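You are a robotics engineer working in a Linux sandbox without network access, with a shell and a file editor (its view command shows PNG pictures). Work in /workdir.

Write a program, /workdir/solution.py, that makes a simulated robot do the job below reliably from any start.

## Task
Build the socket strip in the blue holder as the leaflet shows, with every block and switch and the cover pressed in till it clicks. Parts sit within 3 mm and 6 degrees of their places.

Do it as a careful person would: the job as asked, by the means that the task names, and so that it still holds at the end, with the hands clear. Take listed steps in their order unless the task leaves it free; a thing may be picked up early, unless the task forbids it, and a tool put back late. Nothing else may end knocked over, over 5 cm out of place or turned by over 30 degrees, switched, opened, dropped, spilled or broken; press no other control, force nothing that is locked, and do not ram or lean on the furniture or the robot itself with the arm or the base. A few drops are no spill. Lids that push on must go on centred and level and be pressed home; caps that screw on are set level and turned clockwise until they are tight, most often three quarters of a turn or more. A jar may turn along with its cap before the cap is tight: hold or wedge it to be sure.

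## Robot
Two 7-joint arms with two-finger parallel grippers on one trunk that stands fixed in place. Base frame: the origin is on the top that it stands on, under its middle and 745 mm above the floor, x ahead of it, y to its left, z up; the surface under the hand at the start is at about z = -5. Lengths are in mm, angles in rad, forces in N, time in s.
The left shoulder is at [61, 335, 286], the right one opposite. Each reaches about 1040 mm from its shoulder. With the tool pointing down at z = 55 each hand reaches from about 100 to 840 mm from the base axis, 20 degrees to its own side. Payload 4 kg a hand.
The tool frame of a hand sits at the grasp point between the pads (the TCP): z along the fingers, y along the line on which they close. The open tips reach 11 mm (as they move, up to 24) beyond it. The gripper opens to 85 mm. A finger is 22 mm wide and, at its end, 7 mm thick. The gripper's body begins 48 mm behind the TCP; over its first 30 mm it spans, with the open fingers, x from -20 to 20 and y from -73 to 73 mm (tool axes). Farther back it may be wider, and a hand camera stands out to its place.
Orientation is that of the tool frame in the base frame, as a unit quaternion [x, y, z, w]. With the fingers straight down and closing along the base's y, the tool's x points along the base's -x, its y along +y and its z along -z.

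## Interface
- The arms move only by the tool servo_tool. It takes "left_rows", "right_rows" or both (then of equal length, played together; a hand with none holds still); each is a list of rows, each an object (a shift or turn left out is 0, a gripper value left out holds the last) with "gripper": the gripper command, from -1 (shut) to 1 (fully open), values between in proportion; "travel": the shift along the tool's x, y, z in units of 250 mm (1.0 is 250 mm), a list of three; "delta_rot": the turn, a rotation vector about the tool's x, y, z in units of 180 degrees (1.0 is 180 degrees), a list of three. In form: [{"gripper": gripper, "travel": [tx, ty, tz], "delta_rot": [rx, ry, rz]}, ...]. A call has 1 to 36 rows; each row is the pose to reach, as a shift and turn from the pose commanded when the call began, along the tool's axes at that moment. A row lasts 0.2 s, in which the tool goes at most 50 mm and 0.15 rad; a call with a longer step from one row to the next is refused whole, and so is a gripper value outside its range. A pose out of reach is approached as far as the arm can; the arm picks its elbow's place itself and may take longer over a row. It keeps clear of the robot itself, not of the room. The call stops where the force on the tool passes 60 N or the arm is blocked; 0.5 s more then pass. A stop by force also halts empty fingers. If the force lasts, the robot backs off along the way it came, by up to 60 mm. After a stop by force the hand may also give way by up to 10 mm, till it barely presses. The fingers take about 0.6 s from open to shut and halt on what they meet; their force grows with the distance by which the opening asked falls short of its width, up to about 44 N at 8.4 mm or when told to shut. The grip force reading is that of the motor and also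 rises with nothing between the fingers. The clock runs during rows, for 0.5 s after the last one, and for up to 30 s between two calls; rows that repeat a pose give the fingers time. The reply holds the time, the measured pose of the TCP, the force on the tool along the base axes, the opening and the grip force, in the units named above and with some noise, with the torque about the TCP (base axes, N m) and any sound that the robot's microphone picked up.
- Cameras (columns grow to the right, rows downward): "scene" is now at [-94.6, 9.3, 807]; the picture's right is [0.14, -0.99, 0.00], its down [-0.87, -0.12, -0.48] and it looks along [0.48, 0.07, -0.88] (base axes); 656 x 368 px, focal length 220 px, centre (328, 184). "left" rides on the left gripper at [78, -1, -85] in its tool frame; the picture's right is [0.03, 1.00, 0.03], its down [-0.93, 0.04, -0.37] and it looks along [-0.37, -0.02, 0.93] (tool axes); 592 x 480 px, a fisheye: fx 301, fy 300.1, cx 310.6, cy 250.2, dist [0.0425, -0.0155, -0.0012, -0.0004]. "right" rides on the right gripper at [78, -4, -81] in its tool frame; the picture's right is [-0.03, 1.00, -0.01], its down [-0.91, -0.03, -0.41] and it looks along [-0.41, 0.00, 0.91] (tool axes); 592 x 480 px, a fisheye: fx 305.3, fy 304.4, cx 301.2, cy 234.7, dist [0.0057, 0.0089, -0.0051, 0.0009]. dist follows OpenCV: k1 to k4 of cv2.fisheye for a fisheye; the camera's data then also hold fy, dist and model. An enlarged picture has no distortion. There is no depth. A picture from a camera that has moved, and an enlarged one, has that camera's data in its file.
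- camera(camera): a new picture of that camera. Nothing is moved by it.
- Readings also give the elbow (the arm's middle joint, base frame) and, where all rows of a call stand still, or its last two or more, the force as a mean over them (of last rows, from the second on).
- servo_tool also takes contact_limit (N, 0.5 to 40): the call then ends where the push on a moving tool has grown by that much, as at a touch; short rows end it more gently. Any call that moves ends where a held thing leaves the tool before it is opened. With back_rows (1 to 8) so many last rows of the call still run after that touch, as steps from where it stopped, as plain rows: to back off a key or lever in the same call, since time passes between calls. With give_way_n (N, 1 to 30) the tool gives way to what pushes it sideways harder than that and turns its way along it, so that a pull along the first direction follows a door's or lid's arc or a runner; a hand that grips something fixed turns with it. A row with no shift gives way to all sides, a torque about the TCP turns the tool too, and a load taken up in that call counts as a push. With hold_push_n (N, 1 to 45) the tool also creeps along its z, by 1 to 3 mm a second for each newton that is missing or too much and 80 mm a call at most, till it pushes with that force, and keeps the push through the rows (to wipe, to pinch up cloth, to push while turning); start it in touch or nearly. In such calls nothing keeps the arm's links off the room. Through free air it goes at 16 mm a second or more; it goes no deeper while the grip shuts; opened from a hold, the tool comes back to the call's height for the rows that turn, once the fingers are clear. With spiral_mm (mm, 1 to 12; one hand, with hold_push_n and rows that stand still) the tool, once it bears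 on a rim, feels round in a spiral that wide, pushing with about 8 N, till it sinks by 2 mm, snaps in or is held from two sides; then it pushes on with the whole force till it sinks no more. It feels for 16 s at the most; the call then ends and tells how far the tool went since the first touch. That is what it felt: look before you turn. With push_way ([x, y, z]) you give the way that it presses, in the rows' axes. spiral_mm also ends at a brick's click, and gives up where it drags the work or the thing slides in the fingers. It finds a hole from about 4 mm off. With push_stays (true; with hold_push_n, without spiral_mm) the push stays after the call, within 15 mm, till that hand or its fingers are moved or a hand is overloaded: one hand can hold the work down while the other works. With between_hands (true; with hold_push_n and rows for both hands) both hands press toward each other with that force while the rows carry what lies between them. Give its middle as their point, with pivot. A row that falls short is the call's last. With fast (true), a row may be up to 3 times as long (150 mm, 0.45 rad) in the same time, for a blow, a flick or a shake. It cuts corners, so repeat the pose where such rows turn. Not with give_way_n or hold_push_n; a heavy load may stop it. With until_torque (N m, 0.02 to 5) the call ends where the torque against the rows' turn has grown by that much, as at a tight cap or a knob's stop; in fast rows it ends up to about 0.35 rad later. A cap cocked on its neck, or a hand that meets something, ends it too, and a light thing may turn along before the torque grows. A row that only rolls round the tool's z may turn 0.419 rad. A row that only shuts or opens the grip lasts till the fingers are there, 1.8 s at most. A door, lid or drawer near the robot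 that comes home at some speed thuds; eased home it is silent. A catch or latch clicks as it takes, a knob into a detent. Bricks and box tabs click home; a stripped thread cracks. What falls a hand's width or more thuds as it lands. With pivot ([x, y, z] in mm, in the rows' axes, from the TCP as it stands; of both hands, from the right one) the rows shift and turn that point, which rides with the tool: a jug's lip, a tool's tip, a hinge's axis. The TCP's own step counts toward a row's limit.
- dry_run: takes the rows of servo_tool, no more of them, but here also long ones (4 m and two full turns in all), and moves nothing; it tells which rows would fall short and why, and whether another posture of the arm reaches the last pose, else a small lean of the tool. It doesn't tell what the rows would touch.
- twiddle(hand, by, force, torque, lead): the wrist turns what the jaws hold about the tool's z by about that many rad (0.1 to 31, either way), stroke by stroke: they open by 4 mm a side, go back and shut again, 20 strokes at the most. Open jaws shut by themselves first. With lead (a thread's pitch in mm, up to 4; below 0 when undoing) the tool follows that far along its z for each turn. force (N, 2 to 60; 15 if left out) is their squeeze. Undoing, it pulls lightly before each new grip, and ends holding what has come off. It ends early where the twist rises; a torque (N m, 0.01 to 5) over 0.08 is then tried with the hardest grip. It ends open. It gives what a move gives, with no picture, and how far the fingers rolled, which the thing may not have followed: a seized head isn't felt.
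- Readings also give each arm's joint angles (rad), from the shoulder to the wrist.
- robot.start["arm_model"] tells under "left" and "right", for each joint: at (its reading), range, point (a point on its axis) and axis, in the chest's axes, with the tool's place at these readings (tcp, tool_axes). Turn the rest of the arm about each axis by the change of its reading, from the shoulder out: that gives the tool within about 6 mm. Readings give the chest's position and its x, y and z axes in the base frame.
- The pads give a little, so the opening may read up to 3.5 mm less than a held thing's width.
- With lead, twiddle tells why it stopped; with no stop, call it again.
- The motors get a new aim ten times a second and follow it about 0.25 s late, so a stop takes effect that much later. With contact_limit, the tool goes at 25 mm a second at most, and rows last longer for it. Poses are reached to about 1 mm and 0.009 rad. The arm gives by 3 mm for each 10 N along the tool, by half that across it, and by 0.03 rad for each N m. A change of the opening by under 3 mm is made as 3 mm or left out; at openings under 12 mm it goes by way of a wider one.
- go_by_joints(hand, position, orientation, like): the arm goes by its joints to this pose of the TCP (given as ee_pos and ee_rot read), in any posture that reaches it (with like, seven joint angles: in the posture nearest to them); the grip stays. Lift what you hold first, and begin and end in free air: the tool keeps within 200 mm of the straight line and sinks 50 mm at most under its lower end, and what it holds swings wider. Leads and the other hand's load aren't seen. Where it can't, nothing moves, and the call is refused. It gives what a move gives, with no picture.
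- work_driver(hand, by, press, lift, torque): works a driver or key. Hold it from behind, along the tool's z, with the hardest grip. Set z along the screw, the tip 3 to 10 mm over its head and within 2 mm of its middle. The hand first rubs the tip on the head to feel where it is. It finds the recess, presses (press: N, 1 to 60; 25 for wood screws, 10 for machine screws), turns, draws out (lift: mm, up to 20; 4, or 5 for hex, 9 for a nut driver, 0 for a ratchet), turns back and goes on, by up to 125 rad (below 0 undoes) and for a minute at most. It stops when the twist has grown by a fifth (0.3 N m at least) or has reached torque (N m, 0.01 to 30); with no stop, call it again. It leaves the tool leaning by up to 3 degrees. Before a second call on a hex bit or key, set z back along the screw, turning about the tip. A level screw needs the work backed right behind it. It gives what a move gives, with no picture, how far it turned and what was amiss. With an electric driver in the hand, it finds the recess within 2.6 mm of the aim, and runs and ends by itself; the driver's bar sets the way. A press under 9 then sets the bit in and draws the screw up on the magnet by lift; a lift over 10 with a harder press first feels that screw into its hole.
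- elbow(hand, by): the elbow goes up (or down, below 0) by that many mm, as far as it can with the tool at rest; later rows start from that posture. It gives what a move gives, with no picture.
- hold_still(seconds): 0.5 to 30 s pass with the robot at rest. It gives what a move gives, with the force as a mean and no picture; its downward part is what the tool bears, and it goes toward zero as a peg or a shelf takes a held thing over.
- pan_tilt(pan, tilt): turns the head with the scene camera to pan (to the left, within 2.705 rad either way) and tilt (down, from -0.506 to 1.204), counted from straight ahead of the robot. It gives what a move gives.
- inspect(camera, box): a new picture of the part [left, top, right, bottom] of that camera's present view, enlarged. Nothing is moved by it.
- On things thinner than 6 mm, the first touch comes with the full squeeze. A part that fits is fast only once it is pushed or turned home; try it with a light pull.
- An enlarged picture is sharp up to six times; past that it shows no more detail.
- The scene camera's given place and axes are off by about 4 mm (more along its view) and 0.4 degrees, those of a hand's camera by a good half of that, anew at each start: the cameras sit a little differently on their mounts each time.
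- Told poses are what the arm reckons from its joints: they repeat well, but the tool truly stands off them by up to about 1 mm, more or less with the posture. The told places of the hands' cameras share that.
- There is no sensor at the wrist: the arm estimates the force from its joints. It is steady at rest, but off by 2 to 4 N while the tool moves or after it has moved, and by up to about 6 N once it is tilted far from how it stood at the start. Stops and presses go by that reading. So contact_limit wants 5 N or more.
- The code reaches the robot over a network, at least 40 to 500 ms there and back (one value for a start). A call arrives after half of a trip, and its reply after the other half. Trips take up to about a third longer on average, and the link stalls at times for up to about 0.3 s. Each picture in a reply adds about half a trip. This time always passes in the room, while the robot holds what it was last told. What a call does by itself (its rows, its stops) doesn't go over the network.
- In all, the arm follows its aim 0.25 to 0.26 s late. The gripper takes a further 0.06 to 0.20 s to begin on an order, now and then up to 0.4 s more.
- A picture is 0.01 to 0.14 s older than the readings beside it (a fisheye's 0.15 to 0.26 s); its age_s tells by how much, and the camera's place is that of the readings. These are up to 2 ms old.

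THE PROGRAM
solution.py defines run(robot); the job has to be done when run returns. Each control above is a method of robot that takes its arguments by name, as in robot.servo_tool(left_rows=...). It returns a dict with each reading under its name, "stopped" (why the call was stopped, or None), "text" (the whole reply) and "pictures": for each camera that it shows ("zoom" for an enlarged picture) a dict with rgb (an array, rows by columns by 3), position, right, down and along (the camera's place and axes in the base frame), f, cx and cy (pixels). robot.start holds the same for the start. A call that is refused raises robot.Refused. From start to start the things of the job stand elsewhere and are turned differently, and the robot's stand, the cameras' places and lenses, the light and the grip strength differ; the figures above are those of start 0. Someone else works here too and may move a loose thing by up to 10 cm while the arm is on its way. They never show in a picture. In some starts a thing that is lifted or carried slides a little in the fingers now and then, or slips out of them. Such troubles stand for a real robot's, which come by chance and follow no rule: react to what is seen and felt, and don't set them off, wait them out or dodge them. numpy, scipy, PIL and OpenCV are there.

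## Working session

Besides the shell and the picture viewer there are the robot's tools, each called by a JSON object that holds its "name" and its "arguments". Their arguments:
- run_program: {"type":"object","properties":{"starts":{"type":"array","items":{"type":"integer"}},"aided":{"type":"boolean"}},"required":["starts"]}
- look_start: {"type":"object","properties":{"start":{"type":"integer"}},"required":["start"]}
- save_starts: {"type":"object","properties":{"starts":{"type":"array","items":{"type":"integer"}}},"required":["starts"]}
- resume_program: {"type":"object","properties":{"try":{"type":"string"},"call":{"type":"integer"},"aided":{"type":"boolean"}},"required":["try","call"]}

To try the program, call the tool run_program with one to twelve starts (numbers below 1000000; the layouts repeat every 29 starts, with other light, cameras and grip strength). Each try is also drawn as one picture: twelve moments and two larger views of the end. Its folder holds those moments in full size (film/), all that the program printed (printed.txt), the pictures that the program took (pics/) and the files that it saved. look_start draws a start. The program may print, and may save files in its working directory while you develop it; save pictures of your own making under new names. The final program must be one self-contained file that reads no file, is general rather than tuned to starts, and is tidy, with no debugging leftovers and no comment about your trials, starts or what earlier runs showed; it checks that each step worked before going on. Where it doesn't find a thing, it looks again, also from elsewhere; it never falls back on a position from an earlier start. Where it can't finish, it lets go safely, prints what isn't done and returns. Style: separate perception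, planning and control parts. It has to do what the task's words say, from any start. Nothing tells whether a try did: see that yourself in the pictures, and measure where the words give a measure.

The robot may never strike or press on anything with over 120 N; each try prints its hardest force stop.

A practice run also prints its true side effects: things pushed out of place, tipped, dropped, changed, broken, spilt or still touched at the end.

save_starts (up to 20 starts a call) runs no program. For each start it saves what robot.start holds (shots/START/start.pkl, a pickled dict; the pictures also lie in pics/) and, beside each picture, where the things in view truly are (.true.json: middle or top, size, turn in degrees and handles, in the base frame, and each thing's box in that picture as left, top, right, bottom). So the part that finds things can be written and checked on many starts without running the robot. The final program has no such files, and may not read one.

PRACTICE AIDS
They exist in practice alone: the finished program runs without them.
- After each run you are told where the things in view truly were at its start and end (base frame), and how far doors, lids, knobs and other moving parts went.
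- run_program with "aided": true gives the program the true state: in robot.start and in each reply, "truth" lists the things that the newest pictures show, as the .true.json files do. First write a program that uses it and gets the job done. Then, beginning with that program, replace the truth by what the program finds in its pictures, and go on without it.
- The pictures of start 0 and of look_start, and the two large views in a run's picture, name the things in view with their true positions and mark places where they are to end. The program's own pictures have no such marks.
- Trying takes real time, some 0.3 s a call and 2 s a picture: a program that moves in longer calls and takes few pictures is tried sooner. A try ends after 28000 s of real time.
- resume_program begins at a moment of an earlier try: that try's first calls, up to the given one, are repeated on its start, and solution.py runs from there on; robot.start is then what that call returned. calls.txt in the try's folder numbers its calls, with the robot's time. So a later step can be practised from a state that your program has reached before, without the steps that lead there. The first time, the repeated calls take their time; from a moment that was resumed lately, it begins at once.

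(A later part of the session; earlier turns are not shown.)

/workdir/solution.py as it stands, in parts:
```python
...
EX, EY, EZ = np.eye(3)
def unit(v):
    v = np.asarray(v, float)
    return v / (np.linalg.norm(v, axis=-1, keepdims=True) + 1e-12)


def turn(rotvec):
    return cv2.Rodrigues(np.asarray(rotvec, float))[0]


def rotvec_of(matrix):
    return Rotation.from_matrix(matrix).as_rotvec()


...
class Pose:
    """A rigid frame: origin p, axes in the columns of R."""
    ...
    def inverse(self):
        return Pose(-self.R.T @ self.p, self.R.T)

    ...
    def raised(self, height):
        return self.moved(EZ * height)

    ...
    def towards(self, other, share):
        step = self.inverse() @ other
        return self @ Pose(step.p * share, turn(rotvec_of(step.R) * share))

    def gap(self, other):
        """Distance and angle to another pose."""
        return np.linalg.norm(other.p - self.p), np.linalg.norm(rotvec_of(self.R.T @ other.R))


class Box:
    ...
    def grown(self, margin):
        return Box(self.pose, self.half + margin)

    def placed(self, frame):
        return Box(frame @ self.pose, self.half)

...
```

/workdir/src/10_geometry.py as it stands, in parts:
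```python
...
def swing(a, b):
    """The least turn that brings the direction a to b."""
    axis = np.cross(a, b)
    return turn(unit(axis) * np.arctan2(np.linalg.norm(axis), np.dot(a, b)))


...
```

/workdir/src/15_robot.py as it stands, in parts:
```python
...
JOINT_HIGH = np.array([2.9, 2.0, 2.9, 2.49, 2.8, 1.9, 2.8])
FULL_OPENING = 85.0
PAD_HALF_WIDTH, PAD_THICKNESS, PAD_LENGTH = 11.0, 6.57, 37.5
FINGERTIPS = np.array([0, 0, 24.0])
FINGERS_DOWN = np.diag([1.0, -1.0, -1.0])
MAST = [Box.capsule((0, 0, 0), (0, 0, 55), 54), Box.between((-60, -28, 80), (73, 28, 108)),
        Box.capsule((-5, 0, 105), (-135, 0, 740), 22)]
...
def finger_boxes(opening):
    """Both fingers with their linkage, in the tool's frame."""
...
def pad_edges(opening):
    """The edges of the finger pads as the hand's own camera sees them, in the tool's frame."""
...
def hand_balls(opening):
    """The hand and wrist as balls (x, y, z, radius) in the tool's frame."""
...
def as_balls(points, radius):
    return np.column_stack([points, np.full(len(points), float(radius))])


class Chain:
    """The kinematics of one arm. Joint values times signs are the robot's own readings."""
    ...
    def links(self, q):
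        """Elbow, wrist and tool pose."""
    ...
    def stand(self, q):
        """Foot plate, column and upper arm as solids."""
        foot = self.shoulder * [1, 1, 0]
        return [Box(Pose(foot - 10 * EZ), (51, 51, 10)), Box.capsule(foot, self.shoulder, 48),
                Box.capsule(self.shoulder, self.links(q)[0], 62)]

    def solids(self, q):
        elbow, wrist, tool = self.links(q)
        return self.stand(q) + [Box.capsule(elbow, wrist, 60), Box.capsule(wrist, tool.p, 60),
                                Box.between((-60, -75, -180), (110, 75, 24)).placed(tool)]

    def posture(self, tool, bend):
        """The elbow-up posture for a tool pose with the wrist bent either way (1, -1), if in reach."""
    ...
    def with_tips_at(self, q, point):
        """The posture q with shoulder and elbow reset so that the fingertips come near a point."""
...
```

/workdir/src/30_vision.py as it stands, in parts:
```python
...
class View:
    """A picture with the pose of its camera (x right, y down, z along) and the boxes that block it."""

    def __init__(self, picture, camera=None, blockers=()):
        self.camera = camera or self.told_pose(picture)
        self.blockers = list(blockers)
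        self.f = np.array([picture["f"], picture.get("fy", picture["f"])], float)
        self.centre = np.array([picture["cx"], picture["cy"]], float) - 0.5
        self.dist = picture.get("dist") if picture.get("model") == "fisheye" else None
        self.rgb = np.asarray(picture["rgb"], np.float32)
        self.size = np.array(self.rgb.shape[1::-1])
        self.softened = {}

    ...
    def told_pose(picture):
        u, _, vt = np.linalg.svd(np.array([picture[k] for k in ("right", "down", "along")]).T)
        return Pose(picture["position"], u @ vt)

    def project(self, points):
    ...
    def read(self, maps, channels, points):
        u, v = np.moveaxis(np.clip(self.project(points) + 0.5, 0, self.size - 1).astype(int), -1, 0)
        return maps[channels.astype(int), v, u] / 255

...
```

View /tmp/m.png

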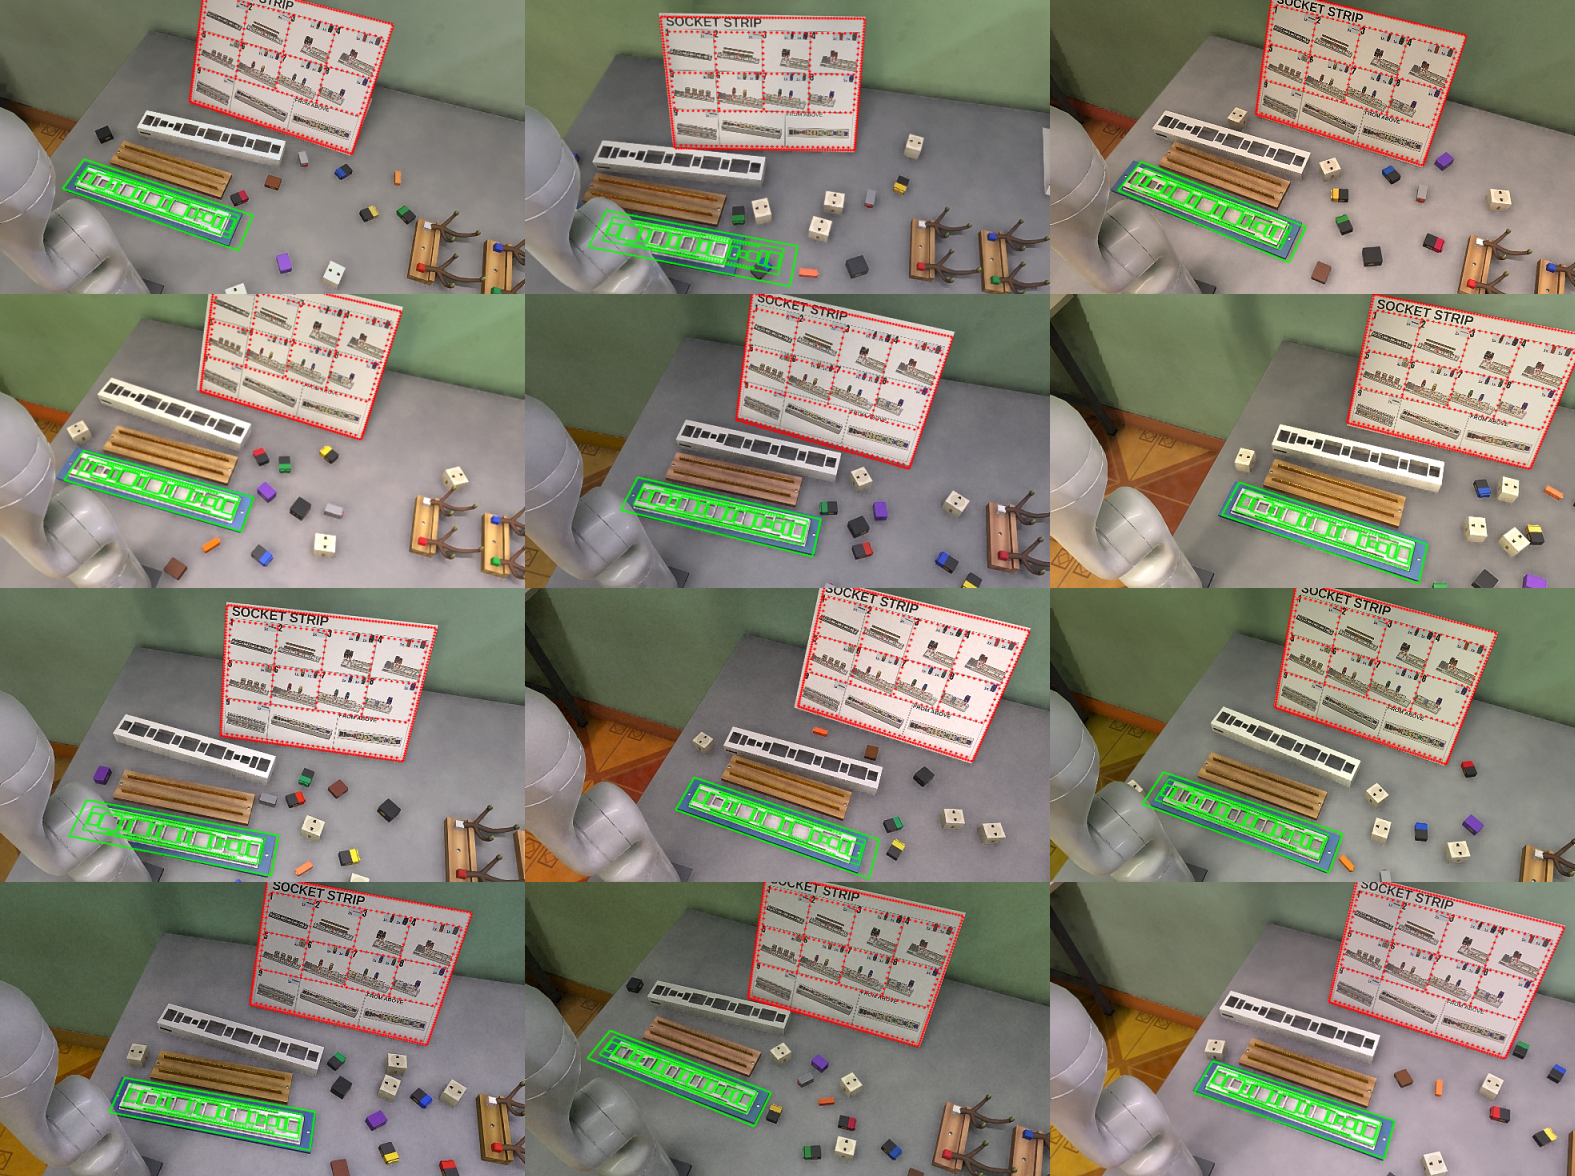

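```bash
cd /workdir; python3 - <<'E'
v=open('/workdir/src/30_vision.py').read()
v=v.replace('''    def __init__(self, picture, camera=None, blockers=()):
        self.camera = camera or self.told_pose(picture)
''','''    def __init__(self, picture, camera=None, blockers=(), source="scene"):
        self.camera, self.source = camera or self.told_pose(picture), source
''')
open('/workdir/src/30_vision.py','w').write(v)
E
cat > src/50_space.py <<'E'
# ======================================================================
# Planning: free space and ways through it
# ======================================================================

CARRY_HEIGHT = 90.0
SIGHT_LINE = unit((-0.25, 0, 1))


class Space:
    """The room that one arm has among solids, clutter and its own stand."""

    def __init__(self, chain, solids, clutter, table_z):
        self.chain, self.clutter, self.table_z = chain, clutter, table_z
        self.origins = np.array([box.pose.p for box in solids])[:, None]
        self.axes = np.array([box.pose.R for box in solids])
        self.halves = np.array([box.half for box in solids])[:, None]
        self.radii = np.array([box.radius for box in solids])[:, None]

    def to_solids(self, points, which=slice(None)):
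        d = np.abs((points - self.origins[which]) @ self.axes[which]) - self.halves[which]
        return np.linalg.norm(np.maximum(d, 0), axis=-1) + np.minimum(d.max(-1), 0) - self.radii[which]

    def room(self, balls):
        """The least gap between these balls and anything else; gaps over 30 mm are not told apart."""
        points, radii = balls[:, :3], balls[:, 3]
        middle = points.mean(0, keepdims=True)
        near = self.to_solids(middle)[:, 0] < (np.linalg.norm(points - middle, axis=1) + radii).max() + 30
        gaps = np.minimum(self.to_solids(points, near).min(0, initial=np.inf), self.clutter.distance(points))
        return min((gaps - radii).min(), 30.0)

    def clearance(self, q, opening, load=None):
        """The least gap round the hand, the forearm and a load (points in the tool's frame)."""
        elbow, wrist, tool = self.chain.links(q)
        hand = hand_balls(round(opening))
        if load is not None:
            hand = np.concatenate([as_balls(load, 0), hand])
        hand = np.column_stack([tool(hand[:, :3]), hand[:, 3]])
        if (hand[:, 2] - hand[:, 3]).min() < self.table_z + 1.5:
            return -1.0
        arm = as_balls(np.concatenate([np.linspace(wrist, elbow, 6), [(elbow + self.chain.shoulder) / 2]]), 55)
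        own = min((box.distance(hand[:, :3]) - hand[:, 3]).min() for box in self.chain.stand(q))
        slim = hand[:, 3] < 10
        return min(own, self.room(hand[slim]), self.room(np.concatenate([hand[~slim], arm])))

    def along(self, poses, bend, opening, load=None, least=0.0):
        """The least clearance on straight lines through these tool poses; -1 if under least or out of reach."""
        stops = poses[:1] + [a.towards(b, share) for a, b in zip(poses, poses[1:])
                             for share in np.linspace(0, 1, int(a.gap(b)[0] / 18) + 2)[1:]]
        postures = [self.chain.posture(pose, bend) for pose in stops]
        if any(q is None for q in postures) or np.abs(postures[0] - postures[-1]).max() > 1.3:
            return -1.0
        gaps = []
        for q in postures:
            gaps.append(self.clearance(q, opening, load))
            if gaps[-1] < least:
                return -1.0
        return min(gaps)

    def lifted(self, tool):
        return tool.raised(max(0.0, self.table_z + CARRY_HEIGHT - tool(FINGERTIPS)[2]))

    def way(self, start, goal, opening, load=None):
        """Postures that lead from start to goal with the joints turning evenly in between, or None."""
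        a, b = (self.chain.tool(q)(FINGERTIPS) for q in (start, goal))
        aside = unit(np.cross(EZ, b - a + 1e-3))
        least = min(8.0, *(self.clearance(q, opening, load) - 1 for q in (start, goal)))
        for rise, bulge, count in product((0, 60, 150, 260), (0, 90, -90, 200, -200), (1, 2, 4, 7)):
            if count == 1 and (rise or bulge):
                continue
            shares = (1 - np.cos(np.linspace(0, np.pi, count + 1))) / 2 if rise else np.linspace(0, 1, count + 1)
            stops = [self.chain.with_tips_at(start + (goal - start) * share,
                                             a + (b - a) * share + EZ * rise + aside * bulge * np.sin(np.pi * share))
                     for share in shares[1:-1]] + [goal]
            postures = [q for here, there in zip([start] + stops, stops)
                        for q in np.linspace(here, there, int(np.abs(there - here) @ JOINT_LEVERS / 25) + 2)[1:]]
            heights = [self.chain.tool(q)(FINGERTIPS)[2] for q in postures]
            if min(a[2], b[2]) - 15 < min(heights) and max(heights) < max(a[2], b[2]) + rise + 30 and all(
                    self.clearance(q, opening, load) > least for q in postures[::5] + postures):
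                return stops
        return None


def viewpoint(mount, eye, target, yaw=0.0):
    """The tool pose from which the hand's camera looks from eye at target, past the fingers."""
    upright = turn(EZ * yaw) @ FINGERS_DOWN
    R = swing(upright @ SIGHT_LINE, unit(np.subtract(target, eye))) @ upright
    return Pose(eye - R @ mount.p, R)


E
sed -i 's/^FULL_OPENING = 85.0/JOINT_LEVERS = np.array([400, 400, 300, 400, 200, 330, 120])\nFULL_OPENING = 85.0/' src/15_robot.py
cat > src/60_arm.py <<'E'
# ======================================================================
# Control: one arm
# ======================================================================

class Setback(Exception):
    """A step did not work out."""


class Arm:
    """Moves one arm and keeps track of its commanded pose (aim) and of its readings."""

    def __init__(self, robot, side):
        self.robot, self.side, self.chain = robot, side, Chain(side)
        self.take(robot.start)
        self.aim = self.tool
        self.lens = robot.camera(camera=side)["pictures"][side]
        self.mount = self.told_mount = self.tool.inverse() @ View.told_pose(self.lens)

    def take(self, reply):
        position, rotation, joints, force, self.opening = (
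            reply[f"{self.side}_{name}"] for name in ("ee_pos", "ee_rot", "joint angles", "wrist_force", "width"))
        self.tool = Pose(position, Rotation.from_quat(rotation).as_matrix())
        self.q, self.force = np.array(joints) * self.chain.signs, np.array(force)
        self.opening = min(max(self.opening, 0.0), FULL_OPENING + 0.5)
        self.heard = str(reply.get("heard") or "")

    def play(self, poses, **options):
        """Runs one row to each pose; tells whether the arm got through them."""
        for first in range(0, len(poses), 36):
            batch = poses[first:first + 36]
            steps = [self.aim.inverse() @ pose for pose in batch]
            rows = [{"travel": (step.p / 250).tolist(), "delta_rot": (rotvec_of(step.R) / np.pi).tolist()}
                    for step in steps]
            reply = self.robot.servo_tool(**{f"{self.side}_rows": rows}, **options)
            self.take(reply)
            if reply["stopped"] or "out of reach" in reply["text"]:
                self.aim = self.tool
                return False
            self.aim = batch[-1]
        return True

    def move(self, *poses, pace=18.0, **options):
        """Goes in straight lines through these poses, pace mm a row."""
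        rows = []
        for a, b in zip((self.aim, *poses), poses):
            distance, angle = a.gap(b)
            count = int(max(distance / pace, angle / 0.08)) + 1
            rows += [a.towards(b, (k + 1) / count) for k in range(count)]
        return self.play(rows, **options)

    def feel(self, pose):
        """Goes to a pose slowly and stops at a touch."""
        return self.move(pose, pace=5.0, contact_limit=10.0)

    def settle(self, pose):
        """Takes out what the arm misses a pose by."""
        for _ in range(3):
            distance, angle = self.tool.gap(pose)
            if distance < 0.45 and angle < 0.004:
                return
            self.aim = pose.towards(self.tool, 0.8)
            self.play([pose, pose])

    def travel(self, postures):
        """Goes through these postures; tells whether the arm arrived."""
        for q in postures:
            pose = self.chain.tool(q)
            try:
                reply = self.robot.go_by_joints(hand=self.side, position=pose.p.tolist(),
                                                orientation=Rotation.from_matrix(pose.R).as_quat().tolist(),
                                                like=(q * self.chain.signs).tolist())
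                self.take(reply)
                self.aim, arrived = pose, not reply["stopped"]
            except self.robot.Refused:
                arrived = self.move(pose)
            if not arrived or self.tool.gap(pose)[0] > 6:
                self.aim = self.tool
                return False
        return True

    def grip(self, opening):
        rows = [{"gripper": 2 * min(opening, FULL_OPENING) / FULL_OPENING - 1}]
        self.take(self.robot.servo_tool(**{f"{self.side}_rows": rows}))

    def rest(self):
        self.take(self.robot.hold_still(seconds=0.5))

    def picture(self, box, blockers=()):
        self.rest()
        picture = self.robot.inspect(camera=self.side, box=[int(edge) for edge in box])["pictures"]["zoom"]
        self.tool = View.told_pose(picture) @ self.told_mount.inverse()
        fingers = [finger.grown(0.7).placed(self.tool) for finger in finger_boxes(self.opening)]
        return View(picture, self.tool @ self.mount, [*fingers, *self.chain.stand(self.q), *blockers], self.side)

    def look(self, points, blockers=()):
        """An enlarged view that takes in these points."""
        lens = View(self.lens, self.tool @ self.mount)
        pixels = np.clip(lens.project(points), 50, lens.size - 50)
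        middle, half = (pixels.min(0) + pixels.max(0)) / 2, np.maximum(np.ptp(pixels, axis=0) / 2, 50)
        return self.picture([*(middle - half), *(middle + half)], blockers)


E
cat > /tmp/e.py <<'E'
import pickle,time
class NoClutter:
    def distance(s,p): return p[:,2]-270
STATIONS={"right":[((330,-60),(350,-170)),((220,-130),(170,-50)),((300,-380),(330,-220)),((300,-600),(280,-420))],
          "left":[((330,130),(370,130)),((220,130),(170,20)),((330,400),(330,400)),((240,620),(240,480))]}
def run(robot):
    arms={h:Arm(robot,h) for h in('right','left')}; out=dict(views=[],cal={},truth=[]); 
    ins=robot.inspect
    class W:
        Refused=robot.Refused
        def __getattr__(s,k):
            def f(**kw):
                r=getattr(robot,k)(**kw); out['truth']+=r.get('truth',[]) ; return r
            return f
    for a in arms.values(): a.robot=W(); a.move(a.aim.raised(max(0,345-a.aim.p[2])))
    def go(a,e,t):
        o=[b for b in arms.values() if b is not a][0]; sp=Space(a.chain,MAST+o.chain.solids(o.q),NoClutter(),0)
        T=viewpoint(a.mount,np.array([*e,430.]),(*t,0)); w=sp.way(a.q,a.chain.posture(T,1),85); print(len(w),a.travel(w),end='; '); return MAST+o.chain.solids(o.q)
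    go(arms['left'],*STATIONS['left'][-1])
    for h,a in arms.items():
        for i,st in enumerate(STATIONS[h]):
            bl=go(a,*st)
            if i==0:
                v=a.look(a.tool(pad_edges(85).points*[1.5,1.15,1.3])); out['cal'][h]=(v,a.tool,a.opening,a.mount)
            out['views'].append(a.picture([130,30,470,330],bl))
    r=robot.pan_tilt(pan=0.15,tilt=1.1); v=View(robot.camera(camera='scene')['pictures']['scene']); bl=MAST+[b for a in arms.values() for b in a.chain.solids(a.q)]
    out['plain']=v
    for x,y in((380,380),(380,-180),(120,300),(120,-230),(640,60)):
        c=v.project(np.array([x,y,0.])); half=v.size/2*v.f[0]/(900 if x<600 else 560); c=np.clip(c,half,v.size-half)
        out['views'].append(View(W().inspect(camera='scene',box=[int(k) for k in(*(c-half),*(c+half))])['pictures']['zoom'],blockers=bl))
    def flat(o):
        if isinstance(o,(View,Pose,Box)): 
            d={k:flat(x) for k,x in o.__dict__.items()}
            if 'rgb' in d: d['rgb']=d['rgb'].astype(np.uint8)
            return dict(d,__c=type(o).__name__)
        if isinstance(o,dict): return {k:flat(x) for k,x in o.items()}
        if isinstance(o,(list,tuple)): return [flat(x) for x in o]
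        return o
    pickle.dump(flat(out),open('survey.pkl','wb'))
E
cat >> dev/common.py <<'E'
def unflat(o):
    if isinstance(o,dict):
        d={k:unflat(x) for k,x in o.items()}
        if '__c' in d:
            c=globals()[d.pop('__c')]; r=c.__new__(c); r.__dict__.update(d)
            if 'rgb' in d: r.rgb=r.rgb.astype(np.float32); r.softened={}
            return r
        return d
    if isinstance(o,list): return [unflat(x) for x in o]
    return o
def U(f): return unflat(pickle.load(open(f,'rb')))
E
cat src/*.py /tmp/e.py > solution.py; python3 - <<'E'
exec(open('/workdir/dev/common.py').read()); exec(open('/tmp/e.py').read())
for s in range(12):
  d=pickle.load(open(f'shots/{s}/start.pkl','rb')); C={h:Chain(h) for h in STATIONS}; Q={h:np.array(d[h+'_joint angles'])*C[h].signs for h in C}
  for h in Q: Q[h]=C[h].with_tips_at(Q[h],np.array([*d[h+'_ee_pos'][:2],321]))
  t=time.time()
  for h,(e,tg) in [('left',STATIONS['left'][-1])]+[(h,st) for h in STATIONS for st in STATIONS[h]]:
    o='left' if h=='right' else 'right'; sp=Space(C[h],MAST+C[o].solids(Q[o]),NoClutter(),0); T=viewpoint(Pose([78,0,-83]),np.array([*e,430.]),(*tg,0)); g=C[h].posture(T,1); w=sp.way(Q[h],g,85); Q[h]=g
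    print(len(w) if w else w,round(sp.clearance(g,85)),g if s==0 else '',end='; ')
  print(time.time()-t)
E
```

```text
1 30 [ 1.43  0.11  0.    1.72 -0.28  1.58  1.39]; 1 30 [ 1.18  0.09  0.    1.75 -0.36  1.42  1.19]; 1 30 [ 1.26 -0.33  0.    2.04 -0.08  1.23  1.32]; 1 30 [-0.86 -0.39  0.    2.16  0.46  1.44 -0.85]; 1 30 [-1.24  0.14  0.    1.69  0.31  1.61 -1.17]; 1 30 [-1.03 -0.17  0.    2.    0.32  1.14 -1.13]; 1 30 [-1.24 -0.37  0.    2.06  0.05  1.17 -1.31]; 1 30 [ 0.47 -0.38  0.    2.1  -0.12  1.21  0.5 ]; 1 30 [ 1.43  0.11  0.    1.72 -0.28  1.58  1.39]; 0.2164783477783203
1 30 ; 1 30 ; 1 30 ; 1 30 ; 1 30 ; 1 30 ; 1 30 ; 1 30 ; 1 30 ; 0.20130300521850586
1 30 ; 1 30 ; 1 30 ; 1 30 ; 1 30 ; 1 30 ; 1 30 ; 1 30 ; 1 30 ; 0.21035361289978027
1 30 ; 1 30 ; 1 30 ; 1 30 ; 1 30 ; 1 30 ; 1 30 ; 1 30 ; 1 30 ; 0.21373939514160156
2 30 ; 1 30 ; 1 30 ; 1 30 ; 1 30 ; 1 30 ; 1 30 ; 1 30 ; 1 30 ; 0.2332451343536377
1 30 ; 2 30 ; 1 30 ; 1 30 ; 1 30 ; 1 30 ; 1 30 ; 1 30 ; 1 30 ; 0.2233593463897705
1 30 ; 1 30 ; 1 30 ; 1 30 ; 1 30 ; 1 30 ; 1 30 ; 1 30 ; 1 30 ; 0.20461559295654297
2 30 ; 1 30 ; 1 30 ; 1 30 ; 1 30 ; 1 30 ; 1 30 ; 1 30 ; 1 30 ; 0.21994566917419434
2 30 ; 1 30 ; 1 30 ; 1 30 ; 1 30 ; 1 30 ; 1 30 ; 1 30 ; 1 30 ; 0.20612406730651855
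1 30 ; 1 30 ; 1 30 ; 1 30 ; 1 30 ; 1 30 ; 1 30 ; 1 30 ; 1 30 ; 0.21056246757507324
1 30 ; 1 30 ; 1 30 ; 1 30 ; 1 30 ; 1 30 ; 1 30 ; 1 30 ; 1 30 ; 0.20179057121276855
1 30 ; 1 30 ; 1 30 ; 1 30 ; 1 30 ; 1 30 ; 1 30 ; 1 30 ; 1 30 ; 0.2142794132232666
```

```bash
cd /workdir && ls -la . src dev runs | head -100 && wc -l src/*.py && cat src/00_head.py src/10_geometry.py src/15_robot.py
```

```text
.:
total 84
drwxr-xr-x  8 agent agent  4096 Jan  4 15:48 .
drwxr-xr-x 22 root  root   4096 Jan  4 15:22 ..
drwxr-xr-x  2 agent agent  4096 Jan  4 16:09 dev
drwxr-xr-x  2 agent agent  4096 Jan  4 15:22 pics
drwxr-xr-x 24 agent agent  4096 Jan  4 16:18 runs
drwxr-xr-x 14 agent agent  4096 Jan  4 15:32 shots
-rw-r--r--  1 agent agent 45871 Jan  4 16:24 solution.py
drwxr-xr-x  2 agent agent  4096 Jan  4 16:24 src
drwxr-xr-x  3 agent agent  4096 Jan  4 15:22 start0
-rw-r--r--  1 agent agent   578 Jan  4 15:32 tab.py

dev:
total 44
drwxr-xr-x 2 agent agent 4096 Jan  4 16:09 .
drwxr-xr-x 8 agent agent 4096 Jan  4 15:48 ..
-rw-r--r-- 1 agent agent 2499 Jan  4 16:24 common.py
-rw-r--r-- 1 agent agent 3137 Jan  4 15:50 exp_base.py
-rw-r--r-- 1 agent agent 1370 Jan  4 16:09 exp_survey.py
-rw-r--r-- 1 agent agent 3218 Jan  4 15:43 lib0.py
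-rw-r--r-- 1 agent agent 4109 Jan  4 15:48 meas.py
-rw-r--r-- 1 agent agent 2829 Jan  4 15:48 meas_base.py
-rw-r--r-- 1 agent agent 1255 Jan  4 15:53 meas_fing.py
-rw-r--r-- 1 agent agent  636 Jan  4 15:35 mont.py

runs:
total 96
drwxr-xr-x 24 agent agent 4096 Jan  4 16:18 .
drwxr-xr-x  8 agent agent 4096 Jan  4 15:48 ..
drwxr-xr-x  3 agent agent 4096 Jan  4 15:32 002_start1
drwxr-xr-x  4 agent agent 4096 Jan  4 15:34 003_start0
drwxr-xr-x  4 agent agent 4096 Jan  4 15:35 004_start0
drwxr-xr-x  4 agent agent 4096 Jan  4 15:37 005_start0
drwxr-xr-x  4 agent agent 4096 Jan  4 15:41 006_start0
drwxr-xr-x  4 agent agent 4096 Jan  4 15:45 007_start0
drwxr-xr-x  4 agent agent 4096 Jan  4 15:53 008_start0
drwxr-xr-x  4 agent agent 4096 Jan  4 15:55 009_start0
drwxr-xr-x  4 agent agent 4096 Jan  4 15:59 010_start0
drwxr-xr-x  4 agent agent 4096 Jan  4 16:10 011_start0
drwxr-xr-x  4 agent agent 4096 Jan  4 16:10 011_start1
drwxr-xr-x  4 agent agent 4096 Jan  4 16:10 011_start10
drwxr-xr-x  4 agent agent 4096 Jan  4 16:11 011_start11
drwxr-xr-x  4 agent agent 4096 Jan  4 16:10 011_start2
drwxr-xr-x  4 agent agent 4096 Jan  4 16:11 011_start3
drwxr-xr-x  4 agent agent 4096 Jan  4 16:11 011_start4
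drwxr-xr-x  4 agent agent 4096 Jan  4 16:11 011_start5
drwxr-xr-x  4 agent agent 4096 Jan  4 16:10 011_start6
drwxr-xr-x  4 agent agent 4096 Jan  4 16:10 011_start7
drwxr-xr-x  4 agent agent 4096 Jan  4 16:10 011_start8
drwxr-xr-x  4 agent agent 4096 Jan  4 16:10 011_start9
drwxr-xr-x  4 agent agent 4096 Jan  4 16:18 012_start0

src:
total 68
drwxr-xr-x 2 agent agent 4096 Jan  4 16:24 .
drwxr-xr-x 8 agent agent 4096 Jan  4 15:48 ..
-rw-r--r-- 1 agent agent  308 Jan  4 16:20 00_head.py
-rw-r--r-- 1 agent agent 6747 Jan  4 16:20 10_geometry.py
-rw-r--r-- 1 agent agent 5772 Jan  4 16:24 15_robot.py
-rw-r--r-- 1 agent agent 7965 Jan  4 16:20 20_kit.py
-rw-r--r-- 1 agent agent 9573 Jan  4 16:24 30_vision.py
-rw-r--r-- 1 agent agent 3704 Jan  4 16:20 35_search.py
-rw-r--r-- 1 agent agent 4870 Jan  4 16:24 50_space.py
-rw-r--r-- 1 agent agent 4644 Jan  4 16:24 60_arm.py
   10 src/00_head.py
  187 src/10_geometry.py
  116 src/15_robot.py
  156 src/20_kit.py
  190 src/30_vision.py
   81 src/35_search.py
   89 src/50_space.py
  102 src/60_arm.py
  931 total
"""Builds the socket strip in the blue holder as its leaflet shows."""

from functools import cached_property, lru_cache
from itertools import permutations, product

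import cv2
import numpy as np
from scipy.ndimage import distance_transform_edt, map_coordinates
from scipy.spatial.transform import Rotation

# ======================================================================
# Geometry
# ======================================================================

EX, EY, EZ = np.eye(3)
QUARTER = np.pi / 2


def unit(v):
    v = np.asarray(v, float)
    return v / (np.linalg.norm(v, axis=-1, keepdims=True) + 1e-12)


def turn(rotvec):
    return cv2.Rodrigues(np.asarray(rotvec, float))[0]


def rotvec_of(matrix):
    return Rotation.from_matrix(matrix).as_rotvec()


def heading(v):
    return np.arctan2(v[1], v[0])


def wrapped(angle):
    return (angle + np.pi) % (2 * np.pi) - np.pi


def swing(a, b):
    """The least turn that brings the direction a to b."""
    axis = np.cross(a, b)
    return turn(unit(axis) * np.arctan2(np.linalg.norm(axis), np.dot(a, b)))


def grid(xs, ys, zs):
    return np.stack(np.meshgrid(xs, ys, zs, indexing="ij"), -1).astype(float)


def sides_of(half):
    """Outward direction and both ends for each side of a level rectangle round the origin."""
    for out, along in ((EX, EY), (-EX, EY), (EY, EX), (-EY, EX)):
        middle, arm = out * abs(out[:2] @ half), along * abs(along[:2] @ half)
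        yield out, middle - arm, middle + arm


class Pose:
    """A rigid frame: origin p, axes in the columns of R."""

    def __init__(self, p=(0, 0, 0), R=np.eye(3)):
        self.p, self.R = np.array(p, float), np.array(R, float)

    def __matmul__(self, other):
        return Pose(self.p + self.R @ other.p, self.R @ other.R)

    def __call__(self, points):
        return np.asarray(points, float) @ self.R.T + self.p

    def local(self, points):
        return (np.asarray(points, float) - self.p) @ self.R

    def inverse(self):
        return Pose(-self.R.T @ self.p, self.R.T)

    def moved(self, shift):
        return Pose(self.p + shift, self.R)

    def raised(self, height):
        return self.moved(EZ * height)

    def turned(self, rotvec, about=None):
        about = self.p if about is None else about
        R = turn(rotvec)
        return Pose(about + R @ (self.p - about), R @ self.R)

    def nudged(self, x):
        """Shifted by x[:3] and turned by x[3:6], both in its own axes."""
        return self @ Pose(x[:3], turn(x[3:6]))

    def towards(self, other, share):
        step = self.inverse() @ other
        return self @ Pose(step.p * share, turn(rotvec_of(step.R) * share))

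    def gap(self, other):
        """Distance and angle to another pose."""
        return np.linalg.norm(other.p - self.p), np.linalg.norm(rotvec_of(self.R.T @ other.R))


class Box:
    """A solid box round the origin of a pose, padded all round by a radius."""

    def __init__(self, pose, half, radius=0.0):
        self.pose, self.half, self.radius = pose, np.array(half, float), radius

    @classmethod
    def between(cls, low, high):
        low, high = np.array(low, float), np.array(high, float)
        return cls(Pose((low + high) / 2), np.abs(high - low) / 2)

    @classmethod
    def capsule(cls, a, b, radius):
        way = np.subtract(b, a)
        return cls(Pose(a + way / 2, swing(EZ, unit(way))), EZ * np.linalg.norm(way) / 2, radius)

    def grown(self, margin):
        return Box(self.pose, np.maximum(self.half + margin, 0), self.radius)

    def scaled(self, scale):
        return Box(Pose(self.pose.p * scale, self.pose.R), self.half * scale)

    def placed(self, frame):
        return Box(frame @ self.pose, self.half, self.radius)

    def corners(self):
        return self.pose(np.array(list(product((-1, 1), repeat=3))) * (self.half + self.radius))

    def surface(self, step):
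        points = grid(*[np.linspace(-h, h, int(np.ceil(2 * h / step)) + 1) for h in self.half]).reshape(-1, 3)
        return self.pose(points[(np.abs(points) > self.half - 1e-6).any(1)])

    def distance(self, points):
        d = np.abs(self.pose.local(points)) - self.half
        return np.linalg.norm(np.maximum(d, 0), axis=-1) + np.minimum(d.max(-1), 0) - self.radius

    def hides(self, eye, points):
        start, half = self.pose.local(eye), self.half + self.radius
        way = self.pose.local(points) - start + 1e-9
        a, b = (-half - start) / way, (half - start) / way
        enter, leave = np.minimum(a, b).max(-1), np.maximum(a, b).min(-1)
        return (enter < leave) & (enter < 1) & (leave > 0)


class Edges:
    """Points along the edges of a model. Each has its edge's direction, the normals of the two faces
    that meet there and, where that is known, the direction in which the brighter side lies."""

    def __init__(self, rows=np.zeros((0, 5, 3))):
        self.rows = rows
        self.points, self.tangents, self.face_a, self.face_b, self.bright = rows.transpose(1, 0, 2)

    @classmethod
    def line(cls, a, b, step, faces=(EZ, EZ), bright=(0, 0, 0)):
        a, b = np.array(a, float), np.array(b, float)
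        count = max(1, int(round(np.linalg.norm(b - a) / step)))
        rows = np.tile(np.array([a, unit(b - a), *faces, bright], float), (count, 1, 1))
        rows[:, 0] += (np.arange(count)[:, None] + 0.5) / count * (b - a)
        return cls(rows)

    @classmethod
    def rectangle(cls, centre, half, step, bright=0):
        """A level rectangle; bright is 1 where the outside is the brighter side, -1 for the inside."""
        return cls.join(cls.line(a + centre, b + centre, step, bright=out * bright) for out, a, b in sides_of(half))

    @classmethod
    def rim(cls, z, half, step, slopes):
        """A level rectangle between two rings of faces whose normals rise at these angles."""
        return cls.join(cls.line(a + EZ * z, b + EZ * z, step, [out * np.cos(s) + EZ * np.sin(s) for s in slopes])
                        for out, a, b in sides_of(half))

    @classmethod
    def circle(cls, centre, radius, bright=0, raised=False):
        outs = [turn(EZ * angle)[:, 0] for angle in np.linspace(0, 2 * np.pi, 16, endpoint=False)]
        return cls(np.array([[centre + out * radius, np.cross(EZ, out), EZ, out if raised else EZ, out * bright]
                             for out in outs]))

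    @classmethod
    def join(cls, many):
        return cls(np.concatenate([edges.rows for edges in many]))

    def __getitem__(self, which):
        return Edges(self.rows[which])

    def __len__(self):
        return len(self.rows)

    def placed(self, pose, scale=1.0):
        rows = self.rows @ pose.R.T
        rows[:, 0] = (rows[:, 0] + pose.p) * scale
        return Edges(rows)

    def facing(self, eye):
        """The edges that face an eye; what is only drawn on a face must not be seen edge-on."""
        sight = unit(eye - self.points)
        front = np.maximum((sight * self.face_a).sum(1), (sight * self.face_b).sum(1))
        return self[front > 0.2 * (self.face_a == self.face_b).all(1)]


# ======================================================================
# Models: the robot
# ======================================================================

UPPER_ARM, FOREARM, WRIST_TO_TCP = 420.8, 314.3, 309.5
JOINT_LOW = np.array([-2.9, -2.0, -2.9, 0.3, -2.8, -1.9, -2.8])
JOINT_HIGH = np.array([2.9, 2.0, 2.9, 2.49, 2.8, 1.9, 2.8])
JOINT_LEVERS = np.array([400, 400, 300, 400, 200, 330, 120])
FULL_OPENING = 85.0
PAD_HALF_WIDTH, PAD_THICKNESS, PAD_LENGTH = 11.0, 6.57, 37.5
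FINGERTIPS = np.array([0, 0, 24.0])
FINGERS_DOWN = np.diag([1.0, -1.0, -1.0])
MAST = [Box.capsule((0, 0, 0), (0, 0, 55), 54), Box.between((-60, -28, 80), (73, 28, 108)),
        Box.capsule((-5, 0, 105), (-135, 0, 740), 22)]


def tip_reach(opening):
    """How far the fingertips stand beyond the TCP; they swing on links 57 mm long."""
    return np.sqrt(57.15 ** 2 - (opening / 2 - 5) ** 2) - 32.8


def finger_boxes(opening):
    """Both fingers with their linkage, in the tool's frame."""
    half, tip = opening / 2, tip_reach(opening)
    pieces = [(PAD_HALF_WIDTH, half, half + PAD_THICKNESS, tip - PAD_LENGTH, tip),
              (8, half + PAD_THICKNESS, half + 14, tip - 22, tip - 3),
              (10, half + PAD_THICKNESS, half + 21, tip - 40, tip - 22),
              (20, half, half + 34, tip - 62, tip - 41),
              (20, half, 64 + opening / 9, -95, -48 + opening / 8),
              (20, 0, half, -95, -48)]
    return [Box.between((-x, side * y0, z0), (x, side * y1, z1))
            for x, y0, y1, z0, z1 in pieces for side in (1, -1)]


def pad_edges(opening):
    """The edges of the finger pads as the hand's own camera sees them, in the tool's frame."""
    tip, x, lines = tip_reach(opening - 0.4), PAD_HALF_WIDTH, []
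    for side in (1, -1):
        inner, outer = side * opening / 2, side * (opening / 2 + PAD_THICKNESS)
        lines += [((x, inner, tip - 35), (x, inner, tip - 6), EY * side),
                  ((x, outer, tip - 35), (x, outer, tip - 6), EY * 0),
                  ((-x, inner, tip - 34), (-x, inner, tip - 6), -EX),
                  ((x, inner + side, tip - PAD_LENGTH), (x, outer - side, tip - PAD_LENGTH), EZ),
                  ((-7, inner, tip), (7, inner, tip), EZ)]
    return Edges.join(Edges.line(a, b, 1.0, (-EZ, -EZ), bright) for a, b, bright in lines)


@lru_cache(maxsize=None)
def hand_balls(opening):
    """The hand and wrist as balls (x, y, z, radius) in the tool's frame."""
    boxes = finger_boxes(opening)
    fine = np.concatenate([box.surface(7) for box in boxes[:4]])
    coarse = np.concatenate([box.surface(20) for box in boxes[4:]])
    body = [(0, 0, -90, 46), (0, 0, -130, 48), (0, 0, -180, 48), (0, 0, -245, 48), (0, 0, -310, 58),
            (85, 0, -95, 31), (55, 0, -120, 30), (-40, 0, -97, 30), (50, 25, -152, 40), (50, -25, -152, 40)]
    return np.concatenate([as_balls(fine, 0), as_balls(coarse, 2), body])


def as_balls(points, radius):
    return np.column_stack([points, np.full(len(points), float(radius))])


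class Chain:
    """The kinematics of one arm. Joint values times signs are the robot's own readings."""

    def __init__(self, side):
        sign = 1 if side == "left" else -1
        self.shoulder = np.array([60.0, 330.0 * sign, 285.8])
        self.signs = np.array([-sign, 1, sign, 1, sign, 1, sign])

    def links(self, q):
        """Elbow, wrist and tool pose."""
        upper = turn(EZ * q[0]) @ turn(EY * q[1])
        fore = upper @ turn(EZ * q[2]) @ turn(EY * q[3])
        hand = fore @ turn(EZ * q[4]) @ turn(EY * q[5]) @ turn(EZ * (q[6] + np.pi))
        elbow = self.shoulder + UPPER_ARM * upper[:, 2]
        wrist = elbow + FOREARM * fore[:, 2]
        return elbow, wrist, Pose(wrist + WRIST_TO_TCP * hand[:, 2], hand)

    def tool(self, q):
        return self.links(q)[2]

    def stand(self, q):
        """Foot plate, column and upper arm as solids."""
        foot = self.shoulder * [1, 1, 0]
        return [Box(Pose(foot - 10 * EZ), (51, 51, 10)), Box.capsule(foot, self.shoulder, 48),
                Box.capsule(self.shoulder, self.links(q)[0], 62)]

    def solids(self, q):
        elbow, wrist, tool = self.links(q)
        return self.stand(q) + [Box.capsule(elbow, wrist, 60), Box.capsule(wrist, tool.p, 60),
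                                Box.between((-60, -75, -180), (110, 75, 24)).placed(tool)]

    def posture(self, tool, bend):
        """The elbow-up posture for a tool pose with the wrist bent either way (1, -1), if in reach."""
        way = tool.p - WRIST_TO_TCP * tool.R[:, 2] - self.shoulder
        span = np.linalg.norm(way)
        elbow = np.arccos(np.clip((span ** 2 - UPPER_ARM ** 2 - FOREARM ** 2) / (2 * UPPER_ARM * FOREARM), -1, 1))
        lift = np.arccos(way[2] / span) - np.arctan2(FOREARM * np.sin(elbow), UPPER_ARM + FOREARM * np.cos(elbow))
        rest = (turn(EZ * heading(way)) @ turn(EY * (lift + elbow))).T @ tool.R
        roll, pitch = heading(bend * rest[:, 2]), bend * np.arccos(np.clip(rest[2, 2], -1, 1))
        twist = heading(-(turn(EZ * roll) @ turn(EY * pitch)).T @ rest[:, 0])
        q = np.array([heading(way), lift, 0, elbow, roll, pitch, twist])
        return q if (q > JOINT_LOW).all() and (q < JOINT_HIGH).all() else None

    def with_tips_at(self, q, point):
        """The posture q with shoulder and elbow reset so that the fingertips come near a point."""
        q, free = q.copy(), [0, 1, 3]
        for _ in range(8):
            here = self.tool(q)(FINGERTIPS)
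            slopes = np.array([self.tool(q + 1e-3 * step)(FINGERTIPS) - here for step in np.eye(7)[free]]) / 1e-3
            q[free] += np.clip(np.linalg.solve(slopes @ slopes.T + 400 * np.eye(3), slopes @ (point - here)), -0.3, 0.3)
            q[free] = np.clip(q, JOINT_LOW, JOINT_HIGH)[free]
        return q
```

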